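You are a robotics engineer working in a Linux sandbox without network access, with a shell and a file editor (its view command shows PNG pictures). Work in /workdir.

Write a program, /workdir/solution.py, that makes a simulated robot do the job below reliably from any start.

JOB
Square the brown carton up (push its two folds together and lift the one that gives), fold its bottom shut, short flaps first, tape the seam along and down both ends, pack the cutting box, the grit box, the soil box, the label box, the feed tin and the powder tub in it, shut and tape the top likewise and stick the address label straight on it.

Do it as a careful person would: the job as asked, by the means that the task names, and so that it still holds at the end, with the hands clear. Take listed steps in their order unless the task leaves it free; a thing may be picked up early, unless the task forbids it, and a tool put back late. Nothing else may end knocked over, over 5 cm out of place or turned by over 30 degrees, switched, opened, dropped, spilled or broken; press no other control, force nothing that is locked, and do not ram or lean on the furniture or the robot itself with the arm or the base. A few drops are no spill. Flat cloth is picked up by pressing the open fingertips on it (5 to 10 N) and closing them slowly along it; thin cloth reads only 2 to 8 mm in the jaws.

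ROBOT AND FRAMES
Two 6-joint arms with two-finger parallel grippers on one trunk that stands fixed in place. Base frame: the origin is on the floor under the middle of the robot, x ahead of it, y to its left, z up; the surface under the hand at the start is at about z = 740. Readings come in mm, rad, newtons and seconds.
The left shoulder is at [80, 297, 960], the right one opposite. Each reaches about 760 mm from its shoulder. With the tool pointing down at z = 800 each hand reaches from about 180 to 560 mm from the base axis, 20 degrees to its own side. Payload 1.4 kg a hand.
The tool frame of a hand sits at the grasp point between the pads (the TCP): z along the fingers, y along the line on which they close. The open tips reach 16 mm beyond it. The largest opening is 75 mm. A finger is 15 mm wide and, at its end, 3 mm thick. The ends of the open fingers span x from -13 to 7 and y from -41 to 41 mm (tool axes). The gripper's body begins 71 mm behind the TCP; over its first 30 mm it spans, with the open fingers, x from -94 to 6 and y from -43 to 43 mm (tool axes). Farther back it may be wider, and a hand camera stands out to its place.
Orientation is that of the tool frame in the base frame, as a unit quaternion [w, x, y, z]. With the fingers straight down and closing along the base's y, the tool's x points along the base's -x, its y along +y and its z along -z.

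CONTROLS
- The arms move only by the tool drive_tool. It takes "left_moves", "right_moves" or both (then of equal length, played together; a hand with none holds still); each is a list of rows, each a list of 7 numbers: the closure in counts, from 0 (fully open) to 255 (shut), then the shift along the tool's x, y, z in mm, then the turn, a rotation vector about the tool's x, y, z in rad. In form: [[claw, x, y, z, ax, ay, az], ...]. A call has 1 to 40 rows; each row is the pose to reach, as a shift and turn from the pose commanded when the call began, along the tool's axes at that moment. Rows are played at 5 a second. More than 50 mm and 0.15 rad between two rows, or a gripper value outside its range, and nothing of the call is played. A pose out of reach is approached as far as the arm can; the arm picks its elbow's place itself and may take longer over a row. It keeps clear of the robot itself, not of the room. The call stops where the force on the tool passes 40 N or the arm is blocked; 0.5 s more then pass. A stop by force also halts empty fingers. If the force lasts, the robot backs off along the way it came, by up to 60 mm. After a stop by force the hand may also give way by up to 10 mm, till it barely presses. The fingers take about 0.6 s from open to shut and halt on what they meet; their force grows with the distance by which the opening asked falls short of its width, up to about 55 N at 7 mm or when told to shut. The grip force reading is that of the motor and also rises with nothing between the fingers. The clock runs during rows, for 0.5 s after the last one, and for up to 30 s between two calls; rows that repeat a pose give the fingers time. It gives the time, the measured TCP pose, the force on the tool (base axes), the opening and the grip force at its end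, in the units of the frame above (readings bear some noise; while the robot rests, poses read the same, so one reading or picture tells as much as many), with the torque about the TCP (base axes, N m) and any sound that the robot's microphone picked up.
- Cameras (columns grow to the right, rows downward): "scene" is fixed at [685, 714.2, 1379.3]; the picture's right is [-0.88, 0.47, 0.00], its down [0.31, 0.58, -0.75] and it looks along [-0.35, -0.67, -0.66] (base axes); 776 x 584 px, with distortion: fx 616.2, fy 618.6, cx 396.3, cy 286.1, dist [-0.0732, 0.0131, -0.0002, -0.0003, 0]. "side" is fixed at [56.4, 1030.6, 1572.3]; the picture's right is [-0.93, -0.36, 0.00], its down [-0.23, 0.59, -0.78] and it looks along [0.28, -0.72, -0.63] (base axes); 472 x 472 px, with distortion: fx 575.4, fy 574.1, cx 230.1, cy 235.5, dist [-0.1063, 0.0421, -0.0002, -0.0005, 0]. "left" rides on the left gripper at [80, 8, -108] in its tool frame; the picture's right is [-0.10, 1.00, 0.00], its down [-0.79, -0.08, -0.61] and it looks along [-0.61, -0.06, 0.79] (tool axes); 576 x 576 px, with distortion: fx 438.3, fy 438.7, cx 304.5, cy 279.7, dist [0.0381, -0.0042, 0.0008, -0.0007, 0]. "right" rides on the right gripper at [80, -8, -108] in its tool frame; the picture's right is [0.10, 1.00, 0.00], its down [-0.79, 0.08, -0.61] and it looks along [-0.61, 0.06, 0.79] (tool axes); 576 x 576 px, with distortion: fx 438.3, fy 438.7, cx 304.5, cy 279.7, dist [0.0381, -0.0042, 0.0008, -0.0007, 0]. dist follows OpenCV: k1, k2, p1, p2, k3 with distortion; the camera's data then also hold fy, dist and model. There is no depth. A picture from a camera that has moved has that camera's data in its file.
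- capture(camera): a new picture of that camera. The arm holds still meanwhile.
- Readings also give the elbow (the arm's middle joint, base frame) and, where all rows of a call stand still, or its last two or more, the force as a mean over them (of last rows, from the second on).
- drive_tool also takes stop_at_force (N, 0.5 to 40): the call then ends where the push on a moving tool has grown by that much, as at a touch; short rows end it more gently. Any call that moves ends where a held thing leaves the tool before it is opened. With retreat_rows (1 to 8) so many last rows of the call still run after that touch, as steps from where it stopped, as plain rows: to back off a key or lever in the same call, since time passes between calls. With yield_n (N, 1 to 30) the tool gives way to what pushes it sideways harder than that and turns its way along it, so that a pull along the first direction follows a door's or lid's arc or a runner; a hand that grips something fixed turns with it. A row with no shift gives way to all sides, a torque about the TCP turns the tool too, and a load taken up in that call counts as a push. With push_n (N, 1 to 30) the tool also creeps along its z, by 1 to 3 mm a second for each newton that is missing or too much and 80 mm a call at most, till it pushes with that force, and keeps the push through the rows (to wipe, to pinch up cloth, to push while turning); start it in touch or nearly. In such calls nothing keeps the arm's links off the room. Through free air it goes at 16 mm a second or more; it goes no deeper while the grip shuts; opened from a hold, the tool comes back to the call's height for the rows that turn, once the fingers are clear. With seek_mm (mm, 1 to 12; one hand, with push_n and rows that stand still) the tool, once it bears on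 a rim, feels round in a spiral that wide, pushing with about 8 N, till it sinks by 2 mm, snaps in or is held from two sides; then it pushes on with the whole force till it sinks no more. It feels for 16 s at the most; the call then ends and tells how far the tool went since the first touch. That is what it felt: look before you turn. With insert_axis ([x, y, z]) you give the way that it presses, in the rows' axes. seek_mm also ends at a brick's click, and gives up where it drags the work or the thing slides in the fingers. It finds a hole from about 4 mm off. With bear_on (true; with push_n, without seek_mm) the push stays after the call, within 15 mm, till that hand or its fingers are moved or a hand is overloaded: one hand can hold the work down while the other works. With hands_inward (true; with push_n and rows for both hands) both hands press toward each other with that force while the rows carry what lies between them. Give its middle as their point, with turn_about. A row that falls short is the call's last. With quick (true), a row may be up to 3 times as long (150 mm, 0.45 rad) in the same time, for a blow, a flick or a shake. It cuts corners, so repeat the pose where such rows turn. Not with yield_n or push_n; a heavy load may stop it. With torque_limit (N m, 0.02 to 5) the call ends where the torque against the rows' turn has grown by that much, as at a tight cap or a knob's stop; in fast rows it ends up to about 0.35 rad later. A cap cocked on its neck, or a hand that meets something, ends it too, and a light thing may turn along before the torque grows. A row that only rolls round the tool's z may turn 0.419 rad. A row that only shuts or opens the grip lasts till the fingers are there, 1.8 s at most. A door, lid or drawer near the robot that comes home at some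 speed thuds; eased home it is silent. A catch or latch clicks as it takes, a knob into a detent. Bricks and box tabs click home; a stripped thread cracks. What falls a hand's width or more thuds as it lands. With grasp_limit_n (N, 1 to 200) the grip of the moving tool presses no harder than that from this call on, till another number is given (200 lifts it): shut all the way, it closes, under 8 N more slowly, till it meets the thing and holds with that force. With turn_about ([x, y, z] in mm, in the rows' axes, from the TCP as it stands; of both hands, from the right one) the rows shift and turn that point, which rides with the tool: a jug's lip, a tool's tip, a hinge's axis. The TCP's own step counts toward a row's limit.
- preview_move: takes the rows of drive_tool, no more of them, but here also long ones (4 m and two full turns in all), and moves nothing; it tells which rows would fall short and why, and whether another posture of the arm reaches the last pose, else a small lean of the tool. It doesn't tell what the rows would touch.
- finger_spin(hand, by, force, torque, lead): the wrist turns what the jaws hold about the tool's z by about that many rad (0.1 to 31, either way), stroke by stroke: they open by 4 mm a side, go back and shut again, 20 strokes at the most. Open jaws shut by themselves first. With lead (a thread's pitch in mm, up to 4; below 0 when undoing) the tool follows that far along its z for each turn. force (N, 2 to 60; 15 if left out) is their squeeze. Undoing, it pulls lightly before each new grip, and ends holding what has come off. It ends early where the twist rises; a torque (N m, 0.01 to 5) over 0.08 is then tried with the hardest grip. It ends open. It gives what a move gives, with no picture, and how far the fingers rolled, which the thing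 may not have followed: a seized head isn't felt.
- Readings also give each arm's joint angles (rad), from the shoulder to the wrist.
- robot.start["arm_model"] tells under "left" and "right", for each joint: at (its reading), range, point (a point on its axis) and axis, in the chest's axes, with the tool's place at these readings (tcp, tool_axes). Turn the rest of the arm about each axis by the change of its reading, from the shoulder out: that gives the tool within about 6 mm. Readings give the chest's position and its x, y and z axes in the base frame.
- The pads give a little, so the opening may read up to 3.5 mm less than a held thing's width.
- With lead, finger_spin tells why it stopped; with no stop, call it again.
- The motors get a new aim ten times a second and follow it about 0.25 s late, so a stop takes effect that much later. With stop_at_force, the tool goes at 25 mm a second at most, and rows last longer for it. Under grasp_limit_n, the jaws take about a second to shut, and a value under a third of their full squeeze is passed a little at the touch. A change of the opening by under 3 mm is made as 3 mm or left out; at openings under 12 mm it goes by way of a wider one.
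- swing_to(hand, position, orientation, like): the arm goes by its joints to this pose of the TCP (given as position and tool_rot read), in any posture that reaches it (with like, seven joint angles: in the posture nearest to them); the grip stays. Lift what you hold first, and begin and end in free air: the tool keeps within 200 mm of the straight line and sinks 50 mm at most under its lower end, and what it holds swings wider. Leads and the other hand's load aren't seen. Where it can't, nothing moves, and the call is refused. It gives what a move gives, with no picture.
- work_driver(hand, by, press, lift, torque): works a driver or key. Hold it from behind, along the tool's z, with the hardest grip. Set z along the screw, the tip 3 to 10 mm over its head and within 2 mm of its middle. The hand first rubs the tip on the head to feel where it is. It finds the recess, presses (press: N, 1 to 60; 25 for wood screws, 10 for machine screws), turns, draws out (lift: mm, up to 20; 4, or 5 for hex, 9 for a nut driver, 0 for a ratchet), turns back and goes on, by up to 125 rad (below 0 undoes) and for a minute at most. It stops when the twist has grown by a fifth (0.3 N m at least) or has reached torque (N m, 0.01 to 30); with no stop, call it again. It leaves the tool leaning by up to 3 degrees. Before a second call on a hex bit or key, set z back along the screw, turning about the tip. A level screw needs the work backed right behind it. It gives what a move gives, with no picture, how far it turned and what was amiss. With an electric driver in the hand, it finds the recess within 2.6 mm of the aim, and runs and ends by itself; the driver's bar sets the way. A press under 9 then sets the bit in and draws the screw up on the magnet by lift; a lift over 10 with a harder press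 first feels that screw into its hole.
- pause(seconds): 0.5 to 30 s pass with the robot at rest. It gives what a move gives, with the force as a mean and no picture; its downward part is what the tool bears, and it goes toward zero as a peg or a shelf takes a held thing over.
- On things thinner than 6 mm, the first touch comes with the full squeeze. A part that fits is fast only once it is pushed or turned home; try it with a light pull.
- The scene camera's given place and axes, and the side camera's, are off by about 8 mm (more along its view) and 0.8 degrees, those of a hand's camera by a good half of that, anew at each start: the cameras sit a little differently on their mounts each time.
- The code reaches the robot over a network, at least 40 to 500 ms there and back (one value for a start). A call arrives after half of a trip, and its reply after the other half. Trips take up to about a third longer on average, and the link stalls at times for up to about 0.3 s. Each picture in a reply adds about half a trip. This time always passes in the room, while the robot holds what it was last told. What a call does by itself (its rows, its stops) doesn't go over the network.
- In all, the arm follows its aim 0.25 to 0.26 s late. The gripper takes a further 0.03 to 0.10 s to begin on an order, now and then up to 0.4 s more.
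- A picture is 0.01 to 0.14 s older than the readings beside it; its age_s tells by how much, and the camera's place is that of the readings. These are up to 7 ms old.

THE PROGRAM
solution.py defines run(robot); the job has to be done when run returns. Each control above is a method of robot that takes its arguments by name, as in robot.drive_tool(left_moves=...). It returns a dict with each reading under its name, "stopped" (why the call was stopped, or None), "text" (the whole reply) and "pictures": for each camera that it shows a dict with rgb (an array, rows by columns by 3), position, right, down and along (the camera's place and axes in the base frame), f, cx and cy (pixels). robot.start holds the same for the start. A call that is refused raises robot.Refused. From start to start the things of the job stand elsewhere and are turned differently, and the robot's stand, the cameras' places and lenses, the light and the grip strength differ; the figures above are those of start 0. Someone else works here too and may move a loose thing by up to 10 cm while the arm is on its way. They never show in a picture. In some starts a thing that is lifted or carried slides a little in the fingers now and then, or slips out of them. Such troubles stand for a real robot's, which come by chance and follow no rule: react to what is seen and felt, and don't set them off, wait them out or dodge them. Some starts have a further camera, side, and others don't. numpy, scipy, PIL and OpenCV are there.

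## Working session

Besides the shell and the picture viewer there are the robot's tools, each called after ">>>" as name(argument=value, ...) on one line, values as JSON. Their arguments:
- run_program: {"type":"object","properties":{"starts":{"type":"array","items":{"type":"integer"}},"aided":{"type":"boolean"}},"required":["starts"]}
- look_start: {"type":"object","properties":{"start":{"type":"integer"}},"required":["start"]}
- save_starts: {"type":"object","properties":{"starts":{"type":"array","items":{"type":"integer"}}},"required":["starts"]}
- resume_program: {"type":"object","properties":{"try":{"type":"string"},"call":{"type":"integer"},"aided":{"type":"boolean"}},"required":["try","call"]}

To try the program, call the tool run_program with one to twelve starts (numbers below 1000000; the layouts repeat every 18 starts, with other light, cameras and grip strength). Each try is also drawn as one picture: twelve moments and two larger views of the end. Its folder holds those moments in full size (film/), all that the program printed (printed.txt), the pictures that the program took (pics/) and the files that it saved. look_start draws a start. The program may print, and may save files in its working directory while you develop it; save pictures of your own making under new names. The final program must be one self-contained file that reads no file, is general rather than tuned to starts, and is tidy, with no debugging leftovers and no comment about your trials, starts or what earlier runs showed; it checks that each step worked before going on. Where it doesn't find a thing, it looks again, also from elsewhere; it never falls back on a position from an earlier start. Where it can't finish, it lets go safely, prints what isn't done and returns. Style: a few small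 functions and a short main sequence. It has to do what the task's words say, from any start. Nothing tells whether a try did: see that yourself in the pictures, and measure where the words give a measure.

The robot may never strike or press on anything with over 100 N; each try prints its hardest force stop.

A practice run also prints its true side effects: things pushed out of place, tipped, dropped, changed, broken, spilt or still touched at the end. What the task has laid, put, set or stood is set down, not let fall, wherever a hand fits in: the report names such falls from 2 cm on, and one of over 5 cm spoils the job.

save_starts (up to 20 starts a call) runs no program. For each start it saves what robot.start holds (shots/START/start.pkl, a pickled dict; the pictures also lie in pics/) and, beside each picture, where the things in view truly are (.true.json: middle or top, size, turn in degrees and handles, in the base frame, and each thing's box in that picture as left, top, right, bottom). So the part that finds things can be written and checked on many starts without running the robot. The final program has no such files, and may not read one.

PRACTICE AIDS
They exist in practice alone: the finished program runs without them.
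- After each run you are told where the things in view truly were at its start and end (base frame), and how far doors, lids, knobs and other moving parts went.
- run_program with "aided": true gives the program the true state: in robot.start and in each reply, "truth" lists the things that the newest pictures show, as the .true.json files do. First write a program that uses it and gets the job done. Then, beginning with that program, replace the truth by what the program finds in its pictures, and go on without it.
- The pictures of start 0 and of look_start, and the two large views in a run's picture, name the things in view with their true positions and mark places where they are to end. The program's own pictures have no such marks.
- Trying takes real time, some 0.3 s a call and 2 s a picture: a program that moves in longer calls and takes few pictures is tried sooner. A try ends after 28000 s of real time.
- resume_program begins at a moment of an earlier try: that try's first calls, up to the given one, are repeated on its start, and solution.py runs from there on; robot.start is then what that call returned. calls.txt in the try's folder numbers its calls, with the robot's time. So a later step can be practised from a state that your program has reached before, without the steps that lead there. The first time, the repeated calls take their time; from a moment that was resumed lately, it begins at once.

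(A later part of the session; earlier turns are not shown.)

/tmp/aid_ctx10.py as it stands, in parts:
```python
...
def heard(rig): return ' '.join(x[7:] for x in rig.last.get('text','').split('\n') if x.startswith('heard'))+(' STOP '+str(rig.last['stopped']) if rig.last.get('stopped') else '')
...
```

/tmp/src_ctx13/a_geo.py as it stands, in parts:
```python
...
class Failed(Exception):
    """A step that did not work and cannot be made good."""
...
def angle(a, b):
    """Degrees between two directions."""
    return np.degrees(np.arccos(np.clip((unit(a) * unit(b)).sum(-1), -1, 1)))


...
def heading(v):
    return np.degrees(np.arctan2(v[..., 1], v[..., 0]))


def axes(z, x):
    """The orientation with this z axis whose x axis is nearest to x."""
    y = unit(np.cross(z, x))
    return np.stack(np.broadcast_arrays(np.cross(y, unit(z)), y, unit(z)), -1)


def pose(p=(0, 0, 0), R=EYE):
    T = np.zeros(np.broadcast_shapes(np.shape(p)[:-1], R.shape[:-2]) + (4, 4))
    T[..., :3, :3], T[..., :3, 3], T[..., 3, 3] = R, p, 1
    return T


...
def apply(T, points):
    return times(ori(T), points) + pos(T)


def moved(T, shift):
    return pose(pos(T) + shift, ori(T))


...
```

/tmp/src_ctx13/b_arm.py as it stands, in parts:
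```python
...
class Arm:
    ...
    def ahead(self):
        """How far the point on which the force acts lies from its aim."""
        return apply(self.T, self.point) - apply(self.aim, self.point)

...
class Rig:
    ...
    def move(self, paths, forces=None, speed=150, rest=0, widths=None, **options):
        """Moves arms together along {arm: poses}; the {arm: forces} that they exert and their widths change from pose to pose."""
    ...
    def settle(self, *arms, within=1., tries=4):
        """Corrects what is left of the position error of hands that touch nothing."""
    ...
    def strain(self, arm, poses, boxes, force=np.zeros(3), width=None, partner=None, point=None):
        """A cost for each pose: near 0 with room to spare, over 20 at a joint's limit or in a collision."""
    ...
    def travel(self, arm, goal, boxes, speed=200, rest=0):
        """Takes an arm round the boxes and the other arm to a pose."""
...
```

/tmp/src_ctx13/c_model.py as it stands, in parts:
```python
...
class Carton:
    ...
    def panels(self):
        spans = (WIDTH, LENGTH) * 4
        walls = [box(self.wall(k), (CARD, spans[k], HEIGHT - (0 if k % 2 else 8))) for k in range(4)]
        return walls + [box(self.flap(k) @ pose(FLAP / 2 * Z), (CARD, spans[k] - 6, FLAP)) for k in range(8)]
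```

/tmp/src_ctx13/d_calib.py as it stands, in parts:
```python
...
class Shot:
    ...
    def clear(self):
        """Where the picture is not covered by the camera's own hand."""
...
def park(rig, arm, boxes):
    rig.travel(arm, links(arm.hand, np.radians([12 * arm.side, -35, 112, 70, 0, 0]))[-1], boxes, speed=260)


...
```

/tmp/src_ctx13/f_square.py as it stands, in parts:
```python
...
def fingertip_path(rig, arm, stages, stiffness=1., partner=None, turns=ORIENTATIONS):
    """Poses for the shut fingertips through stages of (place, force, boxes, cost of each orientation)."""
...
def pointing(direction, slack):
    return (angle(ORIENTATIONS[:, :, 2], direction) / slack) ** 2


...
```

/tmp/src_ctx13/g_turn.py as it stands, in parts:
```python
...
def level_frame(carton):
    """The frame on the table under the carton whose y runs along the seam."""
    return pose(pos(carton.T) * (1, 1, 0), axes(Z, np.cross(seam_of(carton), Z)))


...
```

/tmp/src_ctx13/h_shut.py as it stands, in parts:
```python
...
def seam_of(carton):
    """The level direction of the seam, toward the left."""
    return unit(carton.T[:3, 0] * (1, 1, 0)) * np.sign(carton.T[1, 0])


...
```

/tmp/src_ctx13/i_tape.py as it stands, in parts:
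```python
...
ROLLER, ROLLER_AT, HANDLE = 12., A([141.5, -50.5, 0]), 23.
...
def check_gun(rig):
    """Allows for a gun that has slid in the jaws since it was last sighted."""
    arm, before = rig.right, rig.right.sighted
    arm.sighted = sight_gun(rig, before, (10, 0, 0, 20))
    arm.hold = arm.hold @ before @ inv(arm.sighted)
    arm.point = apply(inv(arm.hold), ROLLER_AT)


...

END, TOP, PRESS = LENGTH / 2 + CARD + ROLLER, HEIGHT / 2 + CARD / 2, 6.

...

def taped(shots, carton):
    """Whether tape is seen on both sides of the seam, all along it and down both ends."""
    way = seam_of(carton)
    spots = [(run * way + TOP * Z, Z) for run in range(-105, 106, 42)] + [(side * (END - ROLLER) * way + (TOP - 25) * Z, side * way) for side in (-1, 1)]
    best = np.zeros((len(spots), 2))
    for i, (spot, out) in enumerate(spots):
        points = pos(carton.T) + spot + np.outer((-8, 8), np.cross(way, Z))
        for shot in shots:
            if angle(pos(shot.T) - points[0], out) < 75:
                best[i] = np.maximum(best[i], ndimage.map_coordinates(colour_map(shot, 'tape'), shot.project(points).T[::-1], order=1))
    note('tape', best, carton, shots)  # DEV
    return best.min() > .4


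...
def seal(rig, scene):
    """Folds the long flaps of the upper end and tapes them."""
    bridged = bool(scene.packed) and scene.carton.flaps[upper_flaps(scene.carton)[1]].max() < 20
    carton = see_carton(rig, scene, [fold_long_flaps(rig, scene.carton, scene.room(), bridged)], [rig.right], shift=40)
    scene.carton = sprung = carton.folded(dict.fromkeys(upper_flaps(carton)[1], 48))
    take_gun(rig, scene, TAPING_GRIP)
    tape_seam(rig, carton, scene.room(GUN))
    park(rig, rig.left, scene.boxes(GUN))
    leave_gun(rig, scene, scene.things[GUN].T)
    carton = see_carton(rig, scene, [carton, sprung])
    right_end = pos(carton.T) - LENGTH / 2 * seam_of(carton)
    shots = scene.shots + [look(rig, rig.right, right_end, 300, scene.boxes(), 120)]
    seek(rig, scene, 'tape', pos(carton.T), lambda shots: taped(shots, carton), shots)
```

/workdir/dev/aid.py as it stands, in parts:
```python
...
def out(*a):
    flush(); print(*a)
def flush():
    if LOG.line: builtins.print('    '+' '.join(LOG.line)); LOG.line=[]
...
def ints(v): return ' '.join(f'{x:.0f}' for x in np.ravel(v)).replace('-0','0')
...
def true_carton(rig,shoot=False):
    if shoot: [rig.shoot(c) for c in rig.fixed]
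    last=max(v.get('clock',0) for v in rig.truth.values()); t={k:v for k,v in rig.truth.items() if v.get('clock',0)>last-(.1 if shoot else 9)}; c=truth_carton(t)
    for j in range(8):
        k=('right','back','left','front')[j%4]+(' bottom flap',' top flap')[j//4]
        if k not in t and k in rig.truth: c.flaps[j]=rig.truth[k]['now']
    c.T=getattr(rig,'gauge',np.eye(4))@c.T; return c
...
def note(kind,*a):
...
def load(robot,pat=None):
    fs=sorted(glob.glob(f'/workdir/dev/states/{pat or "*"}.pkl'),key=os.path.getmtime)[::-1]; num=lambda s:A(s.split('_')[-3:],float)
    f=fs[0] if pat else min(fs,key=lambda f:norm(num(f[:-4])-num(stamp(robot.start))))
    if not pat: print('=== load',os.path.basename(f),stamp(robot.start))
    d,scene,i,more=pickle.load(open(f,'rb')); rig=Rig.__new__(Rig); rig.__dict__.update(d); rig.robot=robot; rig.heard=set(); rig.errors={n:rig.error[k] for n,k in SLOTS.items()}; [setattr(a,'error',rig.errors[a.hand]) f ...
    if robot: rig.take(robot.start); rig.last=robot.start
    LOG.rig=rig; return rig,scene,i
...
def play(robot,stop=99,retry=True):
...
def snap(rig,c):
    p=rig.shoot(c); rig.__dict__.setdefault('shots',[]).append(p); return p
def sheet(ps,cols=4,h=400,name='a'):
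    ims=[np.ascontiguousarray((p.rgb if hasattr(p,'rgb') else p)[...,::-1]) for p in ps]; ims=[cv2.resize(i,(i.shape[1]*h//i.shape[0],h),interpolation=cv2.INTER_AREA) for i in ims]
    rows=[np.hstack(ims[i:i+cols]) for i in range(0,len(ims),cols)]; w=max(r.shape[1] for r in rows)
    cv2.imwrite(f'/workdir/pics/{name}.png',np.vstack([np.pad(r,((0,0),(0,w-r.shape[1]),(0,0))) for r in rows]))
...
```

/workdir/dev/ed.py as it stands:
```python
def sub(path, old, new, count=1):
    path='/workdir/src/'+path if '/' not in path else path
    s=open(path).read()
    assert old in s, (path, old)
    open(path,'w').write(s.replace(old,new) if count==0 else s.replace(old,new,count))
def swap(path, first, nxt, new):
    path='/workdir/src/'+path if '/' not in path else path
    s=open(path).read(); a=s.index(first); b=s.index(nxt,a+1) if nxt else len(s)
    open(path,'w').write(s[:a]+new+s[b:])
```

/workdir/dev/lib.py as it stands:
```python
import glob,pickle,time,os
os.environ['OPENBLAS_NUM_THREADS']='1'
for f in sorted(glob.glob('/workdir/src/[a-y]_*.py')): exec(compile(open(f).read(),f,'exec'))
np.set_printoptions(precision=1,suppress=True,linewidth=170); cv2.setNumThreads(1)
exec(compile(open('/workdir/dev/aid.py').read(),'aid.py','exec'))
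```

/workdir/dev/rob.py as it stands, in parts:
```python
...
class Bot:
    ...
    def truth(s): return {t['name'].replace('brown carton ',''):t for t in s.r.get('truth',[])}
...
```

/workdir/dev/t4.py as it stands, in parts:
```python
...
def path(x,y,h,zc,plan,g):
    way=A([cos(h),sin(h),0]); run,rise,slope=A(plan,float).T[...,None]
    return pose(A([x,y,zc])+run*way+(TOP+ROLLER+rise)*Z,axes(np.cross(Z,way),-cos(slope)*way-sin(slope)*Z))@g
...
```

```bash
cd /workdir; cat > /tmp/e.py <<'E'
import sys; sys.path.insert(0,'/workdir/dev')
from ed import *
swap('i_tape.py','END, TOP, PRESS =','def taped(','''END, TOP = LENGTH / 2 + CARD + ROLLER, HEIGHT / 2 + CARD / 2
STEADYING = -22 * Z


def roller_path(rig, carton, *plan):
    """Hand poses for rows of the roller's place along the seam, its height over the top and the gun's slope."""
    way, (run, rise, slope) = seam_of(carton), A(plan, float).T[..., None]
    places = pos(carton.T) + run * way + (TOP + ROLLER + rise) * Z
    return pose(places, axes(np.cross(Z, way), -cos(slope) * way - sin(slope) * Z)) @ pose(-ROLLER_AT) @ rig.right.hold


def roll(rig, carton, *plan, along=0, down=0):
    """Takes the roller along a plan with a push along the seam or down, which the left hand braces."""
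    left, right, way = *rig.arms, seam_of(carton)
    brace = left.force[2] * (Z + along / 27 * way)
    for T in roller_path(rig, carton, *plan):
        if rig.move({right: T, left: left.aim}, {right: along * way - down * Z, left: brace}, speed=45) not in (None, 'out of reach'):
            raise Failed('the tape gun is held up')


def start_tape(rig, carton):
    """Presses the tape's end on the right wall and draws it up over the edge; gives the carton where the wall was felt."""
    for push in (4.5, 6, 7.5):
        roll(rig, carton, (-END - 20, -57, 84))
        rig.settle(rig.right, within=2, tries=2)
        rig.heard.clear()
        roll(rig, carton, (-END - 2, -57, 84))
        roll(rig, carton, (-END, -57, 84), (-END, -30, 84), along=push)
        gap = rig.right.ahead @ seam_of(carton)
        note('wall', gap)  # DEV
        if abs(gap) > 22:
            raise Failed('the carton is not where it was seen')
        if 'rip' in rig.heard:
            roll(rig, carton, (-END, -14, 84), along=push)
            carton = carton.but(T=moved(carton.T, .6 * gap * seam_of(carton)))
            roll(rig, carton, (-END - 2, -6, 82), (-END, 7, 80), (-END + 26, 5, 78))
            return carton
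        note('no rip')  # DEV
        roll(rig, carton, (-END - 12, -30, 84))
    raise Failed('the tape does not catch')


def hand_over(rig, carton, room, slope):
    """Moves the left hand from the seam to the far flap, out of the gun's way."""
    left, way, boxes = rig.left, seam_of(carton), room + carton.panels()
    passing = roller_path(rig, carton, (30, 0, slope + 10), (80, 0, slope), (END, 4, slope), (END + 12, -57, slope))
    stages = [(pos(carton.T) + TOP * Z + 45 * way + 52 * np.cross(way, Z), -15 * Z, boxes, pointing(-Z, 35))] * 5
    aside = fingertip_path(rig, left, stages, 1000, [rig.right.aim, *passing])[0]
    rig.move({left: [left.aim, moved(left.aim, 20 * Z)]}, {left: 0 * Z})
    left.width = 0
    rig.travel(left, moved(aside, 20 * Z), boxes)
    rig.move({left: [aside, aside]}, {left: [0 * Z, -18 * Z]}, speed=60)


def lay_strip(rig, carton, room):
    """Rolls tape up the right end, along the seam and down the left end. Tells whether it went in one piece."""
    left, right = rig.arms

    def easiest_of(*rows, partner):
        costs = rig.strain(right, roller_path(rig, carton, *rows), room, -6 * Z, partner=partner) + np.arange(len(rows)) / 2
        note('cost', 'roll', costs.min(), rows[costs.argmin()])  # DEV
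        return rows[costs.argmin()]
    carton = start_tape(rig, carton)
    slope = easiest_of(*[(END, -57, s) for s in (36, 42, 48)], partner=False)[2]
    roll(rig, carton, (-END + 26, 0, 78), easiest_of((-40, 0, 65), (-40, 0, 72), (-45, 0, 78), (-60, 0, 78), (-75, 0, 78), partner=left.aim), down=6)
    hand_over(rig, carton, room, slope)
    roll(rig, carton, (30, 0, slope + 10), (80, 0, slope), (END - 18, 0, slope), down=6)
    roll(rig, carton, (END - 16, 4, slope), (END + 6, 5, slope), (END + 6, -26, slope))
    roll(rig, carton, (END, -26, slope), (END, -64, slope), along=-5)
    note('wall', right.ahead @ seam_of(carton), right.ahead[2], ' '.join(rig.heard))  # DEV
    whole = 'snap' not in rig.heard
    roll(rig, carton, (END + 14, -64, slope))
    rig.move({left: [left.aim, moved(left.aim, 30 * Z + 60 * np.cross(seam_of(carton), Z))]}, {left: 0 * Z})
    roll(rig, carton, (END + 25, -40, 60), (END + 25, 60, 65))
    return whole and 'snap' in rig.heard


def tape_seam(rig, scene, carton):
    """Tapes the seam while the left hand, which bears on it, holds the carton; lays another strip if one breaks."""
    left, right = rig.arms
    hold, width, room = left.aim, left.width, scene.room(GUN)
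    for _ in range(3):
        rig.travel(right, roller_path(rig, carton, (-END - 20, -57, 84))[0], room + carton.panels(), rest=1)
        check_gun(rig)
        if not left.force.any():
            left.width = width
            rig.travel(left, moved(hold, 25 * Z), room + carton.panels())
            rig.move({left: hold}, speed=60)
        rig.move({left: hold}, {left: STEADYING})
        whole = lay_strip(rig, carton, room)
        park(rig, left, scene.boxes(GUN))
        if whole:
            return
        note('strip broke')  # DEV
    raise Failed('the tape keeps breaking')


''')
sub('i_tape.py','''    tape_seam(rig, carton, scene.room(GUN))
    park(rig, rig.left, scene.boxes(GUN))
''','''    tape_seam(rig, scene, carton)
''')
E
python3 /tmp/e.py; cat > dev/exp.py <<'E'
from lib import *
def run(robot): play(robot, retry=True)
E
rm -f dev/log* pics/a.png; rm -f dev/looks/*; df -h /workdir | tail -1; du -sh runs; nproc; free -g | head -2
```

```text
/dev/vda        252G  4.8G   77G   6% /
2.3G	runs
2
               total        used        free      shared  buff/cache   available
Mem:               3           0           3           0           0           3
```

>>> run_program(starts=[3,4,5,6], aided=true)

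```text
start 3: the program ran to its end; ended at 486 s after 237 calls; force stops 0; side effects: none; picture: runs/116_start3/film.png
truly, at the start (base frame, mm): brown carton middle [363.0, -22.0, 742.0], turned -83.0 degrees; cutting box middle [454.0, 362.0, 760.0], turned -60.0 degrees; brown carton inside top [318.0, -27.0, 828.0], turned -83.0 degrees; grit box middle [364.0, 221.0, 759.0], turned 94.0 degrees; soil box middle [307.0, 348.0, 760.0], turned -125.0 degrees; label box middle [504.0, 251.0, 752.0], turned -174.0 degrees; feed tin middle [550.0, 342.0, 759.0], turned 15.0 degrees; powder tub middle [555.0, 182.0, 760.0], turned -164.0 degrees; address label middle [650.0, -217.0, 815.0], turned -112.0 degrees; brown carton left bottom flap middle [269.0, 2.0, 749.0], turned to 0.0 degrees (shut 90.0, open 0.0); brown carton front bottom flap middle [269.0, -33.0, 742.0], turned to 0.0 degrees (shut 90.0, open 0.0); brown carton left wall middle [358.0, 13.0, 749.0], turned to 2.0 degrees (shut 90.0, open 0.0); brown carton back bottom flap middle [290.0, -202.0, 752.0], turned to 0.0 degrees (shut 90.0, open 0.0); brown carton left top flap middle [448.0, 24.0, 749.0], turned to 0.0 degrees (shut 90.0, open 0.0); brown carton front top flap middle [456.0, -11.0, 742.0], turned to 0.0 degrees (shut 90.0, open 0.0); brown carton back wall middle [383.0, -191.0, 752.0], turned to 178.0 degrees (shut 90.0, open 0.0)
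truly, at the end (base frame, mm): brown carton middle [314.0, -99.0, 876.0], turned -40.0 degrees; cutting box middle [454.0, 362.0, 760.0], turned -60.0 degrees; brown carton inside top [369.0, -32.0, 921.0], turned -40.0 degrees; grit box middle [364.0, 221.0, 759.0], turned 94.0 degrees; soil box middle [307.0, 348.0, 760.0], turned -125.0 degrees; label box middle [504.0, 251.0, 752.0], turned -174.0 degrees; feed tin middle [550.0, 342.0, 759.0], turned 15.0 degrees; powder tub middle [555.0, 182.0, 760.0], turned -164.0 degrees; address label middle [650.0, -217.0, 815.0], turned -112.0 degrees; brown carton back bottom flap middle [392.0, 6.0, 927.0], turned to 90.3 degrees (shut 90.0, open 0.0); brown carton front bottom flap middle [341.0, -65.0, 927.0], turned to 90.3 degrees (shut 90.0, open 0.0); brown carton left bottom flap middle [307.0, 22.0, 923.0], turned to 91.0 degrees (shut 90.0, open 0.0); brown carton right bottom flap middle [426.0, -81.0, 920.0], turned to 94.5 degrees (shut 90.0, open 0.0); brown carton back wall middle [419.0, 39.0, 876.0], turned to 87.9 degrees (shut 90.0, open 0.0); brown carton left wall middle [272.0, 48.0, 876.0], turned to 92.1 degrees (shut 90.0, open 0.0); brown carton right wall middle [460.0, -107.0, 876.0], turned to 92.1 degrees (shut 90.0, open 0.0)
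truly, parts that move: brown carton left bottom flap turns from 90 (shut) to 0 (open) degrees: 0 at the start, 0 to 152.7 on the way, 91 at the end; brown carton front bottom flap turns from 90 (shut) to 0 (open) degrees: 0 at the start, -3.2 to 90.4 on the way, 90.3 at the end; brown carton left wall turns from 90 (shut) to 0 (open) degrees: 2 at the start, 2 to 99.8 on the way, 92.1 at the end; brown carton back bottom flap turns from 90 (shut) to 0 (open) degrees: 0 at the start, -1 to 90.4 on the way, 90.3 at the end; brown carton left top flap turns from 90 (shut) to 0 (open) degrees: 0 at the start, 0 to 0 on the way, 0 at the end; brown carton front top flap turns from 90 (shut) to 0 (open) degrees: 0 at the start, 0 to 1 on the way, 1 at the end; brown carton back wall turns from 90 (shut) to 0 (open) degrees: 178 at the start, 45 to 178 on the way, 87.9 at the end; brown carton back top flap turns from 90 (shut) to 0 (open) degrees: 0 at the start, 0 to 1 on the way, 0.8 at the end

start 4: the program ran to its end; ended at 652 s after 348 calls; force stops 0; side effects: none; picture: runs/116_start4/film.png
truly, at the start (base frame, mm): brown carton middle [427.0, -56.0, 742.0], turned -83.0 degrees; cutting box middle [509.0, 241.0, 760.0], turned 22.0 degrees; brown carton inside top [383.0, -62.0, 828.0], turned -83.0 degrees; grit box middle [430.0, 145.0, 759.0], turned 157.0 degrees; soil box middle [635.0, 305.0, 760.0], turned -121.0 degrees; label box middle [516.0, 332.0, 752.0], turned -4.0 degrees; feed tin middle [683.0, 80.0, 759.0], turned 33.0 degrees; powder tub middle [594.0, 162.0, 760.0], turned 90.0 degrees; address label middle [814.0, -263.0, 815.0], turned -83.0 degrees; brown carton left bottom flap middle [333.0, -33.0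, 749.0], turned to 0.0 degrees (shut 90.0, open 0.0); brown carton front bottom flap middle [334.0, -68.0, 742.0], turned to 0.0 degrees (shut 90.0, open 0.0); brown carton left wall middle [422.0, -21.0, 749.0], turned to 2.0 degrees (shut 90.0, open 0.0); brown carton back bottom flap middle [356.0, -237.0, 752.0], turned to 0.0 degrees (shut 90.0, open 0.0); brown carton right bottom flap middle [364.0, -271.0, 745.0], turned to -0.0 degrees (shut 90.0, open 0.0); brown carton back wall middle [449.0, -225.0, 752.0], turned to 178.0 degrees (shut 90.0, open 0.0); brown carton left top flap middle [512.0, -10.0, 749.0], turned to 0.0 degrees (shut 90.0, open 0.0)
truly, at the end (base frame, mm): brown carton middle [364.0, -158.0, 876.0], turned -14.0 degrees; cutting box middle [509.0, 241.0, 760.0], turned 22.0 degrees; brown carton inside top [386.0, -74.0, 921.0], turned -14.0 degrees; grit box middle [403.0, 159.0, 759.0], turned -179.0 degrees; soil box middle [635.0, 305.0, 760.0], turned -121.0 degrees; label box middle [516.0, 332.0, 752.0], turned -4.0 degrees; feed tin middle [683.0, 80.0, 759.0], turned 33.0 degrees; powder tub middle [594.0, 162.0, 760.0], turned 90.0 degrees; address label middle [814.0, -263.0, 815.0], turned -83.0 degrees; brown carton front bottom flap middle [372.0, -130.0, 959.0], turned to 42.9 degrees (shut 90.0, open 0.0); brown carton left bottom flap middle [313.0, -57.0, 921.0], turned to 93.2 degrees (shut 90.0, open 0.0); brown carton left wall middle [271.0, -45.0, 876.0], turned to 87.7 degrees (shut 90.0, open 0.0); brown carton front top flap middle [365.0, -158.0, 783.0], turned to 0.9 degrees (shut 90.0, open 0.0); brown carton right bottom flap middle [466.0, -93.0, 922.0], turned to 91.2 degrees (shut 90.0, open 0.0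); brown carton back bottom flap middle [405.0, -26.0, 953.0], turned to 53.5 degrees (shut 90.0, open 0.0); brown carton right wall middle [507.0, -106.0, 876.0], turned to 87.7 degrees (shut 90.0, open 0.0)
truly, parts that move: brown carton left bottom flap turns from 90 (shut) to 0 (open) degrees: 0 at the start, 0 to 156.8 on the way, 93.2 at the end; brown carton front bottom flap turns from 90 (shut) to 0 (open) degrees: 0 at the start, -4.9 to 90.4 on the way, 42.9 at the end; brown carton left wall turns from 90 (shut) to 0 (open) degrees: 2 at the start, 2 to 98.6 on the way, 87.7 at the end; brown carton back bottom flap turns from 90 (shut) to 0 (open) degrees: 0 at the start, -1.9 to 90.4 on the way, 53.5 at the end; brown carton right bottom flap turns from 90 (shut) to 0 (open) degrees: -0 at the start, -0 to 153.4 on the way, 91.2 at the end; brown carton back wall turns from 90 (shut) to 0 (open) degrees: 178 at the start, 45 to 178 on the way, 92.3 at the end; brown carton left top flap turns from 90 (shut) to 0 (open) degrees: 0 at the start, 0 to 0 on the way, -0 at the end; brown carton right wall turns from 90 (shut) to 0 (open) degrees: 2 at the start, 2 to 135 on the way, 87.7 at the end

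start 5: the program ran to its end; ended at 663 s after 334 calls; force stops 0; side effects: none; picture: runs/116_start5/film.png
truly, at the start (base frame, mm): brown carton middle [450.0, -51.0, 742.0], turned -115.0 degrees; cutting box middle [375.0, 316.0, 760.0], turned -102.0 degrees; brown carton inside top [410.0, -32.0, 828.0], turned -115.0 degrees; grit box middle [418.0, 154.0, 759.0], turned 144.0 degrees; soil box middle [567.0, 254.0, 760.0], turned 174.0 degrees; label box middle [483.0, 375.0, 752.0], turned -17.0 degrees; feed tin middle [619.0, 29.0, 759.0], turned 3.0 degrees; powder tub middle [556.0, 147.0, 760.0], turned 39.0 degrees; address label middle [745.0, -257.0, 815.0], turned -80.0 degrees; brown carton back bottom flap middle [293.0, -165.0, 752.0], turned to 0.0 degrees (shut 90.0, open 0.0); brown carton front bottom flap middle [365.0, -11.0, 742.0], turned to 0.0 degrees (shut 90.0, open 0.0); brown carton right bottom flap middle [282.0, -198.0, 745.0], turned to -0.0 degrees (shut 90.0, open 0.0); brown carton left bottom flap middle [384.0, 19.0, 749.0], turned to 0.0 degrees (shut 90.0, open 0.0); brown carton back wall middle [378.0, -205.0, 752.0], turned to 178.0 degrees (shut 90.0, open 0.0); brown carton right wall middle [363.0, -237.0, 745.0], turned to 2.0 degrees (shut 90.0, open 0.0); brown carton left wall middle [465.0, -19.0, 749.0], turned to 2.0 degrees (shut 90.0, open 0.0)
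truly, at the end (base frame, mm): brown carton middle [404.0, 74.0, 792.0], turned -33.0 degrees; cutting box middle [375.0, 316.0, 760.0], turned -102.0 degrees; brown carton inside top [357.0, 1.0, 748.0], turned -33.0 degrees; grit box middle [417.0, 155.0, 759.0], turned 145.0 degrees; soil box middle [567.0, 254.0, 760.0], turned 174.0 degrees; label box middle [483.0, 375.0, 752.0], turned -17.0 degrees; feed tin middle [455.0, 238.0, 759.0], turned 64.0 degrees; powder tub middle [556.0, 147.0, 760.0], turned 39.0 degrees; address label middle [745.0, -257.0, 815.0], turned -80.0 degrees; brown carton left top flap middle [252.0, 68.0, 882.0], turned to 0.8 degrees (shut 90.0, open 0.0); brown carton back top flap middle [306.0, -68.0, 886.0], turned to 0.9 degrees (shut 90.0, open 0.0); brown carton front top flap middle [404.0, 74.0, 886.0], turned to 0.3 degrees (shut 90.0, open 0.0); brown carton left wall middle [252.0, 68.0, 792.0], turned to 92.1 degrees (shut 90.0, open 0.0); brown carton back wall middle [305.0, -69.0, 792.0], turned to 87.9 degrees (shut 90.0, open 0.0); brown carton right top flap middle [467.0, -69.0, 881.0], turned to -15.6 degrees (shut 90.0, open 0.0); brown carton left bottom flap middle [287.0, 44.0, 746.0], turned to 89.9 degrees (shut 90.0, open 0.0)
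truly, parts that move: brown carton back bottom flap turns from 90 (shut) to 0 (open) degrees: 0 at the start, -1.7 to 90.4 on the way, 90.3 at the end; brown carton front bottom flap turns from 90 (shut) to 0 (open) degrees: 0 at the start, -6 to 90.4 on the way, 90.2 at the end; brown carton right bottom flap turns from 90 (shut) to 0 (open) degrees: -0 at the start, -0 to 153.2 on the way, 89.9 at the end; brown carton left bottom flap turns from 90 (shut) to 0 (open) degrees: 0 at the start, 0 to 157.6 on the way, 89.9 at the end; brown carton back wall turns from 90 (shut) to 0 (open) degrees: 178 at the start, 45 to 178 on the way, 87.9 at the end; brown carton right wall turns from 90 (shut) to 0 (open) degrees: 2 at the start, 2 to 135 on the way, 92.1 at the end; brown carton left wall turns from 90 (shut) to 0 (open) degrees: 2 at the start, 2 to 96.1 on the way, 92.1 at the end; brown carton back top flap turns from 90 (shut) to 0 (open) degrees: 0 at the start, 0 to 1.8 on the way, 0.9 at the end

start 6: the program ran to its end; ended at 2356 s after 1274 calls; force stops 0; side effects: none; picture: runs/116_start6/film.png
truly, at the start (base frame, mm): brown carton middle [325.0, 15.0, 742.0], turned -90.0 degrees; cutting box middle [208.0, 409.0, 760.0], turned 83.0 degrees; brown carton inside top [280.0, 15.0, 828.0], turned -90.0 degrees; grit box middle [230.0, 225.0, 759.0], turned 0.0 degrees; soil box middle [389.0, 348.0, 760.0], turned 179.0 degrees; label box middle [424.0, 193.0, 752.0], turned 152.0 degrees; feed tin middle [524.0, 159.0, 759.0], turned 12.0 degrees; powder tub middle [535.0, 385.0, 760.0], turned 158.0 degrees; address label middle [550.0, -210.0, 815.0], turned -90.0 degrees; brown carton left bottom flap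 middle [235.0, 50.0, 749.0], turned to 0.0 degrees (shut 90.0, open 0.0); brown carton left wall middle [325.0, 50.0, 749.0], turned to 2.0 degrees (shut 90.0, open 0.0); brown carton front bottom flap middle [231.0, 15.0, 742.0], turned to 0.0 degrees (shut 90.0, open 0.0); brown carton left top flap middle [415.0, 50.0, 749.0], turned to 0.0 degrees (shut 90.0, open 0.0); brown carton front top flap middle [419.0, 15.0, 742.0], turned to 0.0 degrees (shut 90.0, open 0.0); brown carton back bottom flap middle [231.0, -155.0, 752.0], turned to 0.0 degrees (shut 90.0, open 0.0); brown carton back wall middle [325.0, -155.0, 752.0], turned to 178.0 degrees (shut 90.0, open 0.0)
truly, at the end (base frame, mm): brown carton middle [457.0, 55.0, 792.0], turned -38.0 degrees; cutting box middle [208.0, 409.0, 760.0], turned 83.0 degrees; grit box middle [230.0, 225.0, 759.0], turned 0.0 degrees; soil box middle [419.0, -84.0, 767.0], turned 141.0 degrees; label box middle [378.0, 1.0, 759.0], turned 148.0 degrees; feed tin middle [469.0, -1.0, 766.0], turned -8.0 degrees; powder tub middle [481.0, -59.0, 767.0], turned 62.0 degrees; address label middle [550.0, -210.0, 815.0], turned -90.0 degrees; brown carton back top flap middle [345.0, -78.0, 886.0], turned to 0.5 degrees (shut 90.0, open 0.0); brown carton left top flap middle [305.0, 63.0, 882.0], turned to 0.6 degrees (shut 90.0, open 0.0); green tape gun middle [345.0, -501.0, 769.0], turned 20.0 degrees; brown carton left wall middle [305.0, 64.0, 792.0], turned to 92.1 degrees (shut 90.0, open 0.0); brown carton back wall middle [345.0, -78.0, 792.0], turned to 87.9 degrees (shut 90.0, open 0.0); brown carton front top flap middle [457.0, 55.0, 886.0], turned to 0.6 degrees (shut 90.0, open 0.0); brown carton right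 top flap middle [497.0, -87.0, 882.0], turned to 0.0 degrees (shut 90.0, open 0.0); brown carton left bottom flap middle [338.0, 36.0, 746.0], turned to 89.9 degrees (shut 90.0, open 0.0)
truly, parts that move: brown carton left bottom flap turns from 90 (shut) to 0 (open) degrees: 0 at the start, 0 to 153.8 on the way, 89.9 at the end; brown carton left wall turns from 90 (shut) to 0 (open) degrees: 2 at the start, 2 to 100.3 on the way, 92.1 at the end; brown carton front bottom flap turns from 90 (shut) to 0 (open) degrees: 0 at the start, -4.2 to 90.4 on the way, 90.2 at the end; brown carton left top flap turns from 90 (shut) to 0 (open) degrees: 0 at the start, 0 to 1.6 on the way, 0.6 at the end; brown carton front top flap turns from 90 (shut) to 0 (open) degrees: 0 at the start, 0 to 0.8 on the way, 0.6 at the end; brown carton back bottom flap turns from 90 (shut) to 0 (open) degrees: 0 at the start, -1.6 to 90.4 on the way, 90.1 at the end; brown carton back wall turns from 90 (shut) to 0 (open) degrees: 178 at the start, 45 to 178 on the way, 87.9 at the end; brown carton right bottom flap turns from 90 (shut) to 0 (open) degrees: -0 at the start, -0 to 154.2 on the way, 89.9 at the end
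```

```bash
cd /workdir; cat dev/log*.txt | cut -c1-330
```

```text
  c55 at 377 -103 h97 k2 | guess 53 -12 0 r7 | seen 0 0 0 r0 k0 q89/26
=== 03-515 cams ['scene', 'side'] y725 worst 2 near 257
0 make_room @56
    gun:0(0)
1 square_up @72
    c78 c87 [ahead 2 2] [ahead 34 0] [ahead 62 6] [ahead 88 0] [ahead 100 0]
  c112 at 371 -139 h104 k88 f[0 0 0 0 0 0 0 0] | guess 6 1 0 r9 | seen 1 -2 0 r0 k-0 q79/4
2 stand_on_end @113
    pinch:53
  c134 at 414 -65 h138 k90 f[1 0 18 1 0 0 0 0] | guess -13 15 0 r0 | seen 2 1 0 r0 k0 f[2 2 1 2] q76/4
3 fold_in @135
    tip:5 tip:5 c154(411 -58 h139 k88 f95 -1 92 -2)
4 seal @155
    tip:5 tip:5
  c171 at 418 -62 h139 k92 f[95 90 93 90 0 0 0 0] | guess -6 4 0 r0 | seen -2 5 0 r1 k3 f[-5 0 -3 0] q65/3
    [gun 1 0 -5 0 66] [gun 0 0 0 -1 68] [wall -6] <190 stopped in row 2 (left hand): the arm was blocked (hand on something outside)>
Trouble: the tape gun is held up
    <193 snap>
  c215 at 411 -57 h139 k92 f[95 90 91 90 0 0 0 0] | guess 5 0 0 r1 | seen 0 -2 0 r0 k2 f[-5 0 -1 0] q50/3
    [gun 1 -1 -5 0 67] [gun 1 0 0 -3 80] <226 stopped in row 3 (left hand): the arm was blocked (hand on something outside)> [wall 48]
Trouble: the carton is not where it was seen
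    <236 thud> <236 stopped in row 20 (right hand): the held thing left the tool>
FAILED 237 Slipped('something slipped out of the right hand')
  end @237 sim 486 real 353 cpu 42 mem 554
  c55 at 433 -140 h97 k2 | guess -3 25 0 r7 | seen 0 0 0 r0 k0 q89/26
=== 04-2274 cams ['scene', 'side'] y-630 worst 2 near 313
0 make_room @56
    gun:1(3) [tape gu 58 e6 3 1 q34/1] [tape gu 72 e5 5 2 q20/3] gritl>:4
1 square_up @89
    c95 tip:5 [ahead 2 3] [ahead 34 2] [ahead 62 5] [ahead 88 1] [ahead 100 -1] c121(430 -139 h97 k88)
2 stand_on_end @122
  c144 at 419 -63 h139 k87 f[1 0 14 1 0 0 0 0] | guess -7 12 0 r1 | seen 3 1 0 r0 k0 f[1 0 2 2] q80/4
3 fold_in @145
    tip:9 tip:9 c165(420 -60 h141 k88 f97 -1 97 -2)
4 seal @166
    tip:4 tip:4 c183(425 -65 h141 k92 f92 90 94 90) [gun 2 -1 -6 0 70] [gun 6 0 0 6 68] [wall 9] [no rip ] [wall 12] [no rip ] [wall 16] [no rip ]
Trouble: the tape does not catch
    c241 [tape gu 243 e3 -1 1 q45/1] [gun 2 -2 -5 0 69] [gun 3 0 0 2 73] <254 stopped in row 3 (left hand): the arm was blocked (hand on something outside)> [wall 24]
Trouble: the carton is not where it was seen
    <264 snap>
  c286 at 419 -50 h149 k92 f[92 90 93 90 0 0 0 0] | guess 10 -13 0 r7 | seen 3 2 0 r0 k0 f[-2 0 -3 0] q71/3
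    [tape gu 288 e3 0 0 q47/1] [gun 3 -2 -6 0 70] [gun 2 0 0 0 74] <297 stopped in row 3 (left hand): the arm was blocked (hand on something outside)> [wall 14] roll:7(136 -57 48) roll:2(-60 0 78) <314 snap> [wall -72 62 rip snap] [strip broke ] [gun 6 0 0 9 57] <332 stopped in row 10 (left hand): the arm was blocked (hand on so
Trouble: the carton is not where it was seen
FAILED 348 Failed('the carton is not where it was seen')
  end @348 sim 652 real 507 cpu 43 mem 558
  c55 at 402 -124 h65 k2 | guess 28 9 0 r25 | seen 0 0 0 r0 k0 q82/26
=== 05-1048 cams ['scene', 'side'] y-574 worst 3 near 282
0 make_room @56
    gun:1(1) [tape gu 72 e1 0 2 q19/3] feedl>:6 [feed ti 75 e3 -3 0 q30/1]
1 square_up @89
    c95
  c104 at 397 -140 h72 k2 | guess 4 3 -1 r8 | seen -1 -1 -1 r0 k0 q74/4
    tip:25 [ahead 2 3] [ahead 34 -12] [ahead 62 -28]
  c125 at 401 -127 h71 k2 | guess -6 -14 -1 r1 | seen -1 -1 -1 r0 k0 q76/4
    c134 tip:36 [ahead 2 2] [ahead 34 3] [ahead 62 6] [ahead 88 2] [ahead 100 0] c162(390 -142 h78 k88)
2 stand_on_end @163
    c185(402 -56 h138 k86 f1 1 17 1)
3 fold_in @186
    tip:7 tip:6 tip:8 c207(404 -49 h140 k88 f91 -2 94 -2)
4 seal @208
    tip:5 tip:5
  c225 at 408 -54 h140 k92 f[92 90 94 90 0 0 1 0] | guess -2 5 0 r1 | seen 2 0 0 r0 k0 f[-2 0 -4 0] q51/3
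    [gun 0 0 -1 0 68] [gun 2 0 0 -2 78] [wall -1] roll:30(136 -57 48) roll:0(-40 0 72) [wall -3 6 rip] <262 snap> c275(408 -53 h140 k92 f91 90 94 90) [tape 99 99 99 99 99 99 96 99]
5 lay_over @278
  c295 at 427 -40 h139 k92 f[90 90 90 90 0 0 1 0] | guess -15 -20 36 r90 | seen 2 1 84 r180 k-4 f[0 0 0 0] q69/4
Trouble: the carton does not swing on its side
  c314 at 343 -29 h113 k92 f[90 90 90 90 1 1 9 0] | guess 69 -31 36 r93 | seen 3 2 84 r180 k-4 f[0 0 0 0] q57/4
Trouble: the carton does not swing on its side
  c332 at 342 6 h148 k92 f[90 90 90 90 -16 1 1 0] | guess 70 -66 36 r90 | seen 11 -7 84 r180 k-12 f[0 0 0 0] q55/4
Trouble: the carton does not swing on its side
FAILED 334 Failed('the carton does not swing on its side')
  end @334 sim 663 real 473 cpu 52 mem 549
  c61 at 318 -68 h90 k2 | guess 112 -47 0 r0 | seen 0 0 0 r0 k0 q83/26
=== 06-665 cams ['scene', 'side'] y822 worst 2 near 173
0 make_room @62
    gun:0(0) [tape gu 64 e4 2 1 q42/1] [tape gu 80 e1 3 2 q25/3]
1 square_up @81
    c87 c96 [ahead 2 1] [ahead 34 0] [ahead 62 5] [ahead 88 1] [ahead 100 0]
  c123 at 329 -146 h86 k88 f[0 0 0 0 0 0 0 0] | guess 4 8 0 r1 | seen 1 -2 0 r0 k-0 q78/4
2 stand_on_end @124
    pinch:21
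  c147 at 404 -18 h142 k90 f[1 1 18 1 0 0 0 0] | guess -23 17 0 r0 | seen 1 2 0 r0 k-0 f[-1 0 1 1] q77/4
3 fold_in @148
    tip:5 tip:6 tip:5 tip:6 c167(402 -10 h144 k88 f97 -2 96 -2)
4 seal @168
    tip:5 tip:5 c185(408 -16 h145 k92 f93 90 93 90) [gun 1 -1 -5 0 61] [gun 1 0 0 -1 79] [wall 0] roll:43(136 -57 48) roll:0(-40 0 72) [wall 0 9 rip] <223 snap> c237 [tape 99 99 99 99 99 99 99 99]
5 lay_over @240
    c256
6 turn_upright @257
    tip:5
  c273 at 398 -9 h149 k92 f[90 90 90 90 0 0 1 1] | guess -6 -1 0 r7 | seen 1 0 0 r0 k0 f[0 0 1 1] q82/4
7 pack @274
    tip:5 c291 [powder  294 e3 3 0 q31/1] c314 label:4 c337 feedl:6 c360 soill:8 c384 cuttl:13 [cutting 387 e-1 -19 1 q28/1] c397 cuttl:13 [cutting 400 e-1 -20 0 q28/1] c410 cuttl:13 [cutting 413 e-34 45 1 q22/1] c423 cuttl:13 [cutting 426 e-1 -20 0 q29/1] c436 cuttl:13 [cutting 439 e5 40 2 q25/1] c449 cuttl:13 [cutting 452 e-1 
Trouble: not all goods are packed
    cuttl:13 [cutting 649 e6 47 2 q20/1] c659 cuttl:12 [cutting 662 e5 40 2 q25/1] c672 cuttl:13 [cutting 675 e6 46 2 q20/1] c685 cuttl:13 [cutting 688 e-33 45 1 q23/1] c698 cuttl:12 [cutting 701 e-34 45 1 q22/1] c711 cuttl:13 [cutting 714 e-33 45 1 q23/1] c724 cuttl:13 [cutting 727 e-34 44 1 q24/1] c737 cuttl:13 [cutting 740 e3
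Trouble: not all goods are packed
    cuttl:13 [cutting 963 e-34 46 1 q22/1] c973 cuttl:13 [cutting 976 e-1 -20 1 q28/1] c986 cuttl:13 [cutting 989 e5 39 2 q24/1] c999 cuttl:13 [cutting 1002 e-1 -20 1 q29/1] c1012 cuttl:13 [cutting 1015 e5 42 2 q26/1] c1025 cuttl:13 [cutting 1028 e6 47 2 q20/1] c1038 cuttl:13 [cutting 1041 e-1 -20 0 q28/1] c1051 cuttl:13 [cuttin
Trouble: not all goods are packed
FAILED 1274 Failed('not all goods are packed')
  end @1274 sim 2356 real 1538 cpu 190 mem 578
```

```bash
cd /workdir; sed -n '183,215p' runs/116_start4/calls.txt | cut -c1-150 | awk '{printf "%s | ", $0} END {print ""}' | cut -c1-1500; cat > dev/exp.py <<'E'
from lib import *
import lib
def run(robot):
    rig,scene,i=load(robot); a=rig.right; left=rig.left
    old=lib.roll; lib.STEADYING=-17*Z
    def roll(rig,carton,*rows,**k):
        L=level_frame(carton)
        for row in rows:
            old(rig,carton,row,**k); t=true_carton(rig,True)
            g=rig.truth['green tape gun']; G=inv(a.T@inv(a.hold))@rig.gauge; c,h=apply(G,g['centre']),apply(G,g['handles'][0])
            if k.get('along') or row[1]>0: snap(rig,'scene'); snap(rig,'left')
            out(ints(row),k.get('along',''),''.join(w[0] for w in rig.heard),'| c',ints(ori(L).T@(pos(t.T)-pos(L))),f'h{heading(t.T[:3,0])%180:.0f} t{angle(t.T[:3,2],Z):.0f} f[{ints(t.flaps[:4])}] R',ints(ori(L).T@a.ahead),'L',ints(ori(L).T@left.ahead),'F',ints(ori(L).T@a.felt),ints(left.felt),'gun',ints(c),ints(h),g.get('tilt'))
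    lib.roll=roll
    def stop(*a): raise Failed('enough')
    lib.hand_over=stop
    try: seal(rig,scene)
    except Failed as e: out(e)
    flush(); s=rig.shots; sheet([p.rgb[100:400,250:550] if p.name=='scene' else p for p in s[:12]],4,330)
E
rm -f dev/log* pics/a.png
```

```text
183 342.5 s capture | 184 351.4 s drive_tool | 185 351.5 s capture | 186 352.8 s drive_tool | 187 353.8 s drive_tool | 188 354.8 s drive_tool | 189 356.0 s drive_tool | 190 357.0 s drive_tool | 191 358.6 s drive_tool | 192 358.7 s capture | 193 360.1 s drive_tool | 194 368.3 s drive_tool | 195 368.4 s capture | 196 369.7 s drive_tool | 197 370.9 s drive_tool | 198 372.0 s drive_tool | 199 373.0 s drive_tool | 200 374.2 s drive_tool | 201 375.2 s drive_tool | 202 376.6 s drive_tool | 203 377.8 s drive_tool | 204 379.2 s drive_tool | 205 380.2 s drive_tool | 206 381.2 s drive_tool | 207 382.4 s drive_tool | 208 383.6 s drive_tool | 209 385.1 s drive_tool | 210 386.5 s drive_tool | 211 387.9 s drive_tool | 212 388.9 s drive_tool | 213 389.9 s drive_tool | 214 391.1 s drive_tool | 215 392.5 s drive_tool | 
```

>>> resume_program(try="116_start4", call=166, aided=true)

```text
start 4: the program ran to its end; ended at 386 s after 69 calls; force stops 0; side effects: pk carton back bottom is still touched; pk carton front bottom is still touched; pk gun is still touched; picture: runs/117_start4/film.png
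truly, at the start (base frame, mm): brown carton middle [427.0, -56.0, 742.0], turned -83.0 degrees; cutting box middle [509.0, 241.0, 760.0], turned 22.0 degrees; brown carton inside top [383.0, -62.0, 828.0], turned -83.0 degrees; grit box middle [430.0, 145.0, 759.0], turned 157.0 degrees; soil box middle [635.0, 305.0, 760.0], turned -121.0 degrees; label box middle [516.0, 332.0, 752.0], turned -4.0 degrees; feed tin middle [683.0, 80.0, 759.0], turned 33.0 degrees; powder tub middle [594.0, 162.0, 760.0], turned 90.0 degrees; address label middle [814.0, -263.0, 815.0], turned -83.0 degrees; brown carton left bottom flap middle [333.0, -33.0, 749.0], turned to 0.0 degrees (shut 90.0, open 0.0); brown carton front bottom flap middle [334.0, -68.0, 742.0], turned to 0.0 degrees (shut 90.0, open 0.0); brown carton left wall middle [422.0, -21.0, 749.0], turned to 2.0 degrees (shut 90.0, open 0.0); brown carton back bottom flap middle [356.0, -237.0, 752.0], turned to 0.0 degrees (shut 90.0, open 0.0); brown carton right bottom flap middle [364.0, -271.0, 745.0], turned to -0.0 degrees (shut 90.0, open 0.0); brown carton back wall middle [449.0, -225.0, 752.0], turned to 178.0 degrees (shut 90.0, open 0.0); brown carton left top flap middle [512.0, -10.0, 749.0], turned to 0.0 degrees (shut 90.0, open 0.0)
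truly, at the end (base frame, mm): brown carton middle [377.0, -134.0, 876.0], turned -39.0 degrees; cutting box middle [509.0, 241.0, 760.0], turned 22.0 degrees; brown carton inside top [431.0, -66.0, 921.0], turned -39.0 degrees; grit box middle [403.0, 159.0, 759.0], turned -179.0 degrees; soil box middle [635.0, 305.0, 760.0], turned -121.0 degrees; label box middle [516.0, 332.0, 752.0], turned -4.0 degrees; feed tin middle [683.0, 80.0, 759.0], turned 33.0 degrees; powder tub middle [594.0, 162.0, 760.0], turned 90.0 degrees; address label middle [814.0, -263.0, 815.0], turned -83.0 degrees; brown carton left bottom flap middle [369.0, -13.0, 920.0], turned to 93.6 degrees (shut 90.0, open 0.0); brown carton back bottom flap middle [454.0, -28.0, 927.0], turned to 90.3 degrees (shut 90.0, open 0.0); green tape gun middle [460.0, -90.0, 1091.0], turned -30.0 degrees; brown carton front bottom flap middle [404.0, -100.0, 927.0], turned to 90.3 degrees (shut 90.0, open 0.0); brown carton left wall middle [334.0, 12.0, 876.0], turned to 92.1 degrees (shut 90.0, open 0.0); brown carton back wall middle [481.0, 6.0, 876.0], turned to 87.9 degrees (shut 90.0, open 0.0); brown carton right bottom flap middle [489.0, -115.0, 922.0], turned to 91.9 degrees (shut 90.0, open 0.0)
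truly, parts that move: brown carton left bottom flap turns from 90 (shut) to 0 (open) degrees: 0 at the start, 0 to 156.8 on the way, 93.6 at the end; brown carton front bottom flap turns from 90 (shut) to 0 (open) degrees: 0 at the start, -4.9 to 90.4 on the way, 90.3 at the end; brown carton left wall turns from 90 (shut) to 0 (open) degrees: 2 at the start, 2 to 98.6 on the way, 92.1 at the end; brown carton back bottom flap turns from 90 (shut) to 0 (open) degrees: 0 at the start, -1.9 to 90.4 on the way, 90.3 at the end; brown carton right bottom flap turns from 90 (shut) to 0 (open) degrees: -0 at the start, -0 to 153.4 on the way, 91.9 at the end; brown carton back wall turns from 90 (shut) to 0 (open) degrees: 178 at the start, 45 to 178 on the way, 87.9 at the end; brown carton left top flap turns from 90 (shut) to 0 (open) degrees: 0 at the start, 0 to 0 on the way, -0 at the end; brown carton right wall turns from 90 (shut) to 0 (open) degrees: 2 at the start, 2 to 135 on the way, 92.1 at the end
```

```bash
cd /workdir; cat dev/log*.txt | cut -c1-330
```

```text
=== load 04-2274_4_166_307.10_290.7_259.3.pkl 307.10_290.5_259.4
    tip:4 tip:4 c182(424 -64 h141 k92 f92 90 94 90) [gun 1 -1 -6 0 71] [gun 3 0 0 2 67]
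-156 -57 84   | c -3 1 876 h141 t0 f[92 90 94 90] R 2 -1 3 L -6 4 0 F 2 -2 -2 1 -1 18 gun -3 -3 2 -96 -22 8 94
-138 -57 84   | c -3 1 876 h141 t0 f[92 90 94 90] R 2 0 1 L -6 4 0 F 2 -3 -4 0 0 17 gun -3 -1 4 -95 -20 9 94
-136 -57 84 4.5 r | c -5 6 879 h141 t2 f[92 90 94 90] R 1 8 2 L 0 -4 1 F 1 -5 -3 -1 1 16 gun -2 -1 4 -95 -21 9 94
-136 -30 84 4.5 r | c -5 7 880 h141 t3 f[92 90 94 90] R 1 10 -3 L 0 -5 1 F 0 -3 -7 -1 1 15 gun -2 -1 4 -95 -21 10 93
    [wall 10]
-136 -14 84 4.5 r | c -5 7 880 h141 t3 f[92 90 94 90] R 1 10 -3 L 0 -5 1 F 0 -4 -7 -2 0 16 gun -3 -1 4 -95 -21 9 93
-138 -6 82  r | c -3 -5 876 h141 t0 f[92 90 94 90] R 3 -4 4 L -3 1 0 F 2 -3 -4 0 0 18 gun -2 -2 5 -95 -21 10 94
-136 7 80  r | c -3 -5 876 h141 t0 f[92 90 94 90] R 2 0 1 L -3 2 -1 F -1 0 -4 0 -1 18 gun -3 -1 5 -96 -21 9 94
-110 5 78  r | c -3 -5 876 h141 t0 f[92 90 94 90] R 3 0 4 L -3 2 -1 F 2 -3 -2 -1 -1 18 gun -1 -2 4 -95 -22 10 94
    roll:3(136 -57 48) roll:1(-40 0 72) <230 snap, rip>
-110 0 78  sr | c -3 -5 876 h141 t0 f[92 90 94 90] R -4 3 -2 L -3 2 -1 F -1 0 2 0 0 18 gun -3 -2 3 -96 -22 9 93
-40 0 72  sr | c -3 -5 876 h141 t0 f[92 90 94 90] R -1 -5 -2 L -3 2 -1 F 1 -2 2 0 0 18 gun -3 -2 3 -95 -21 9 93
enough
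```

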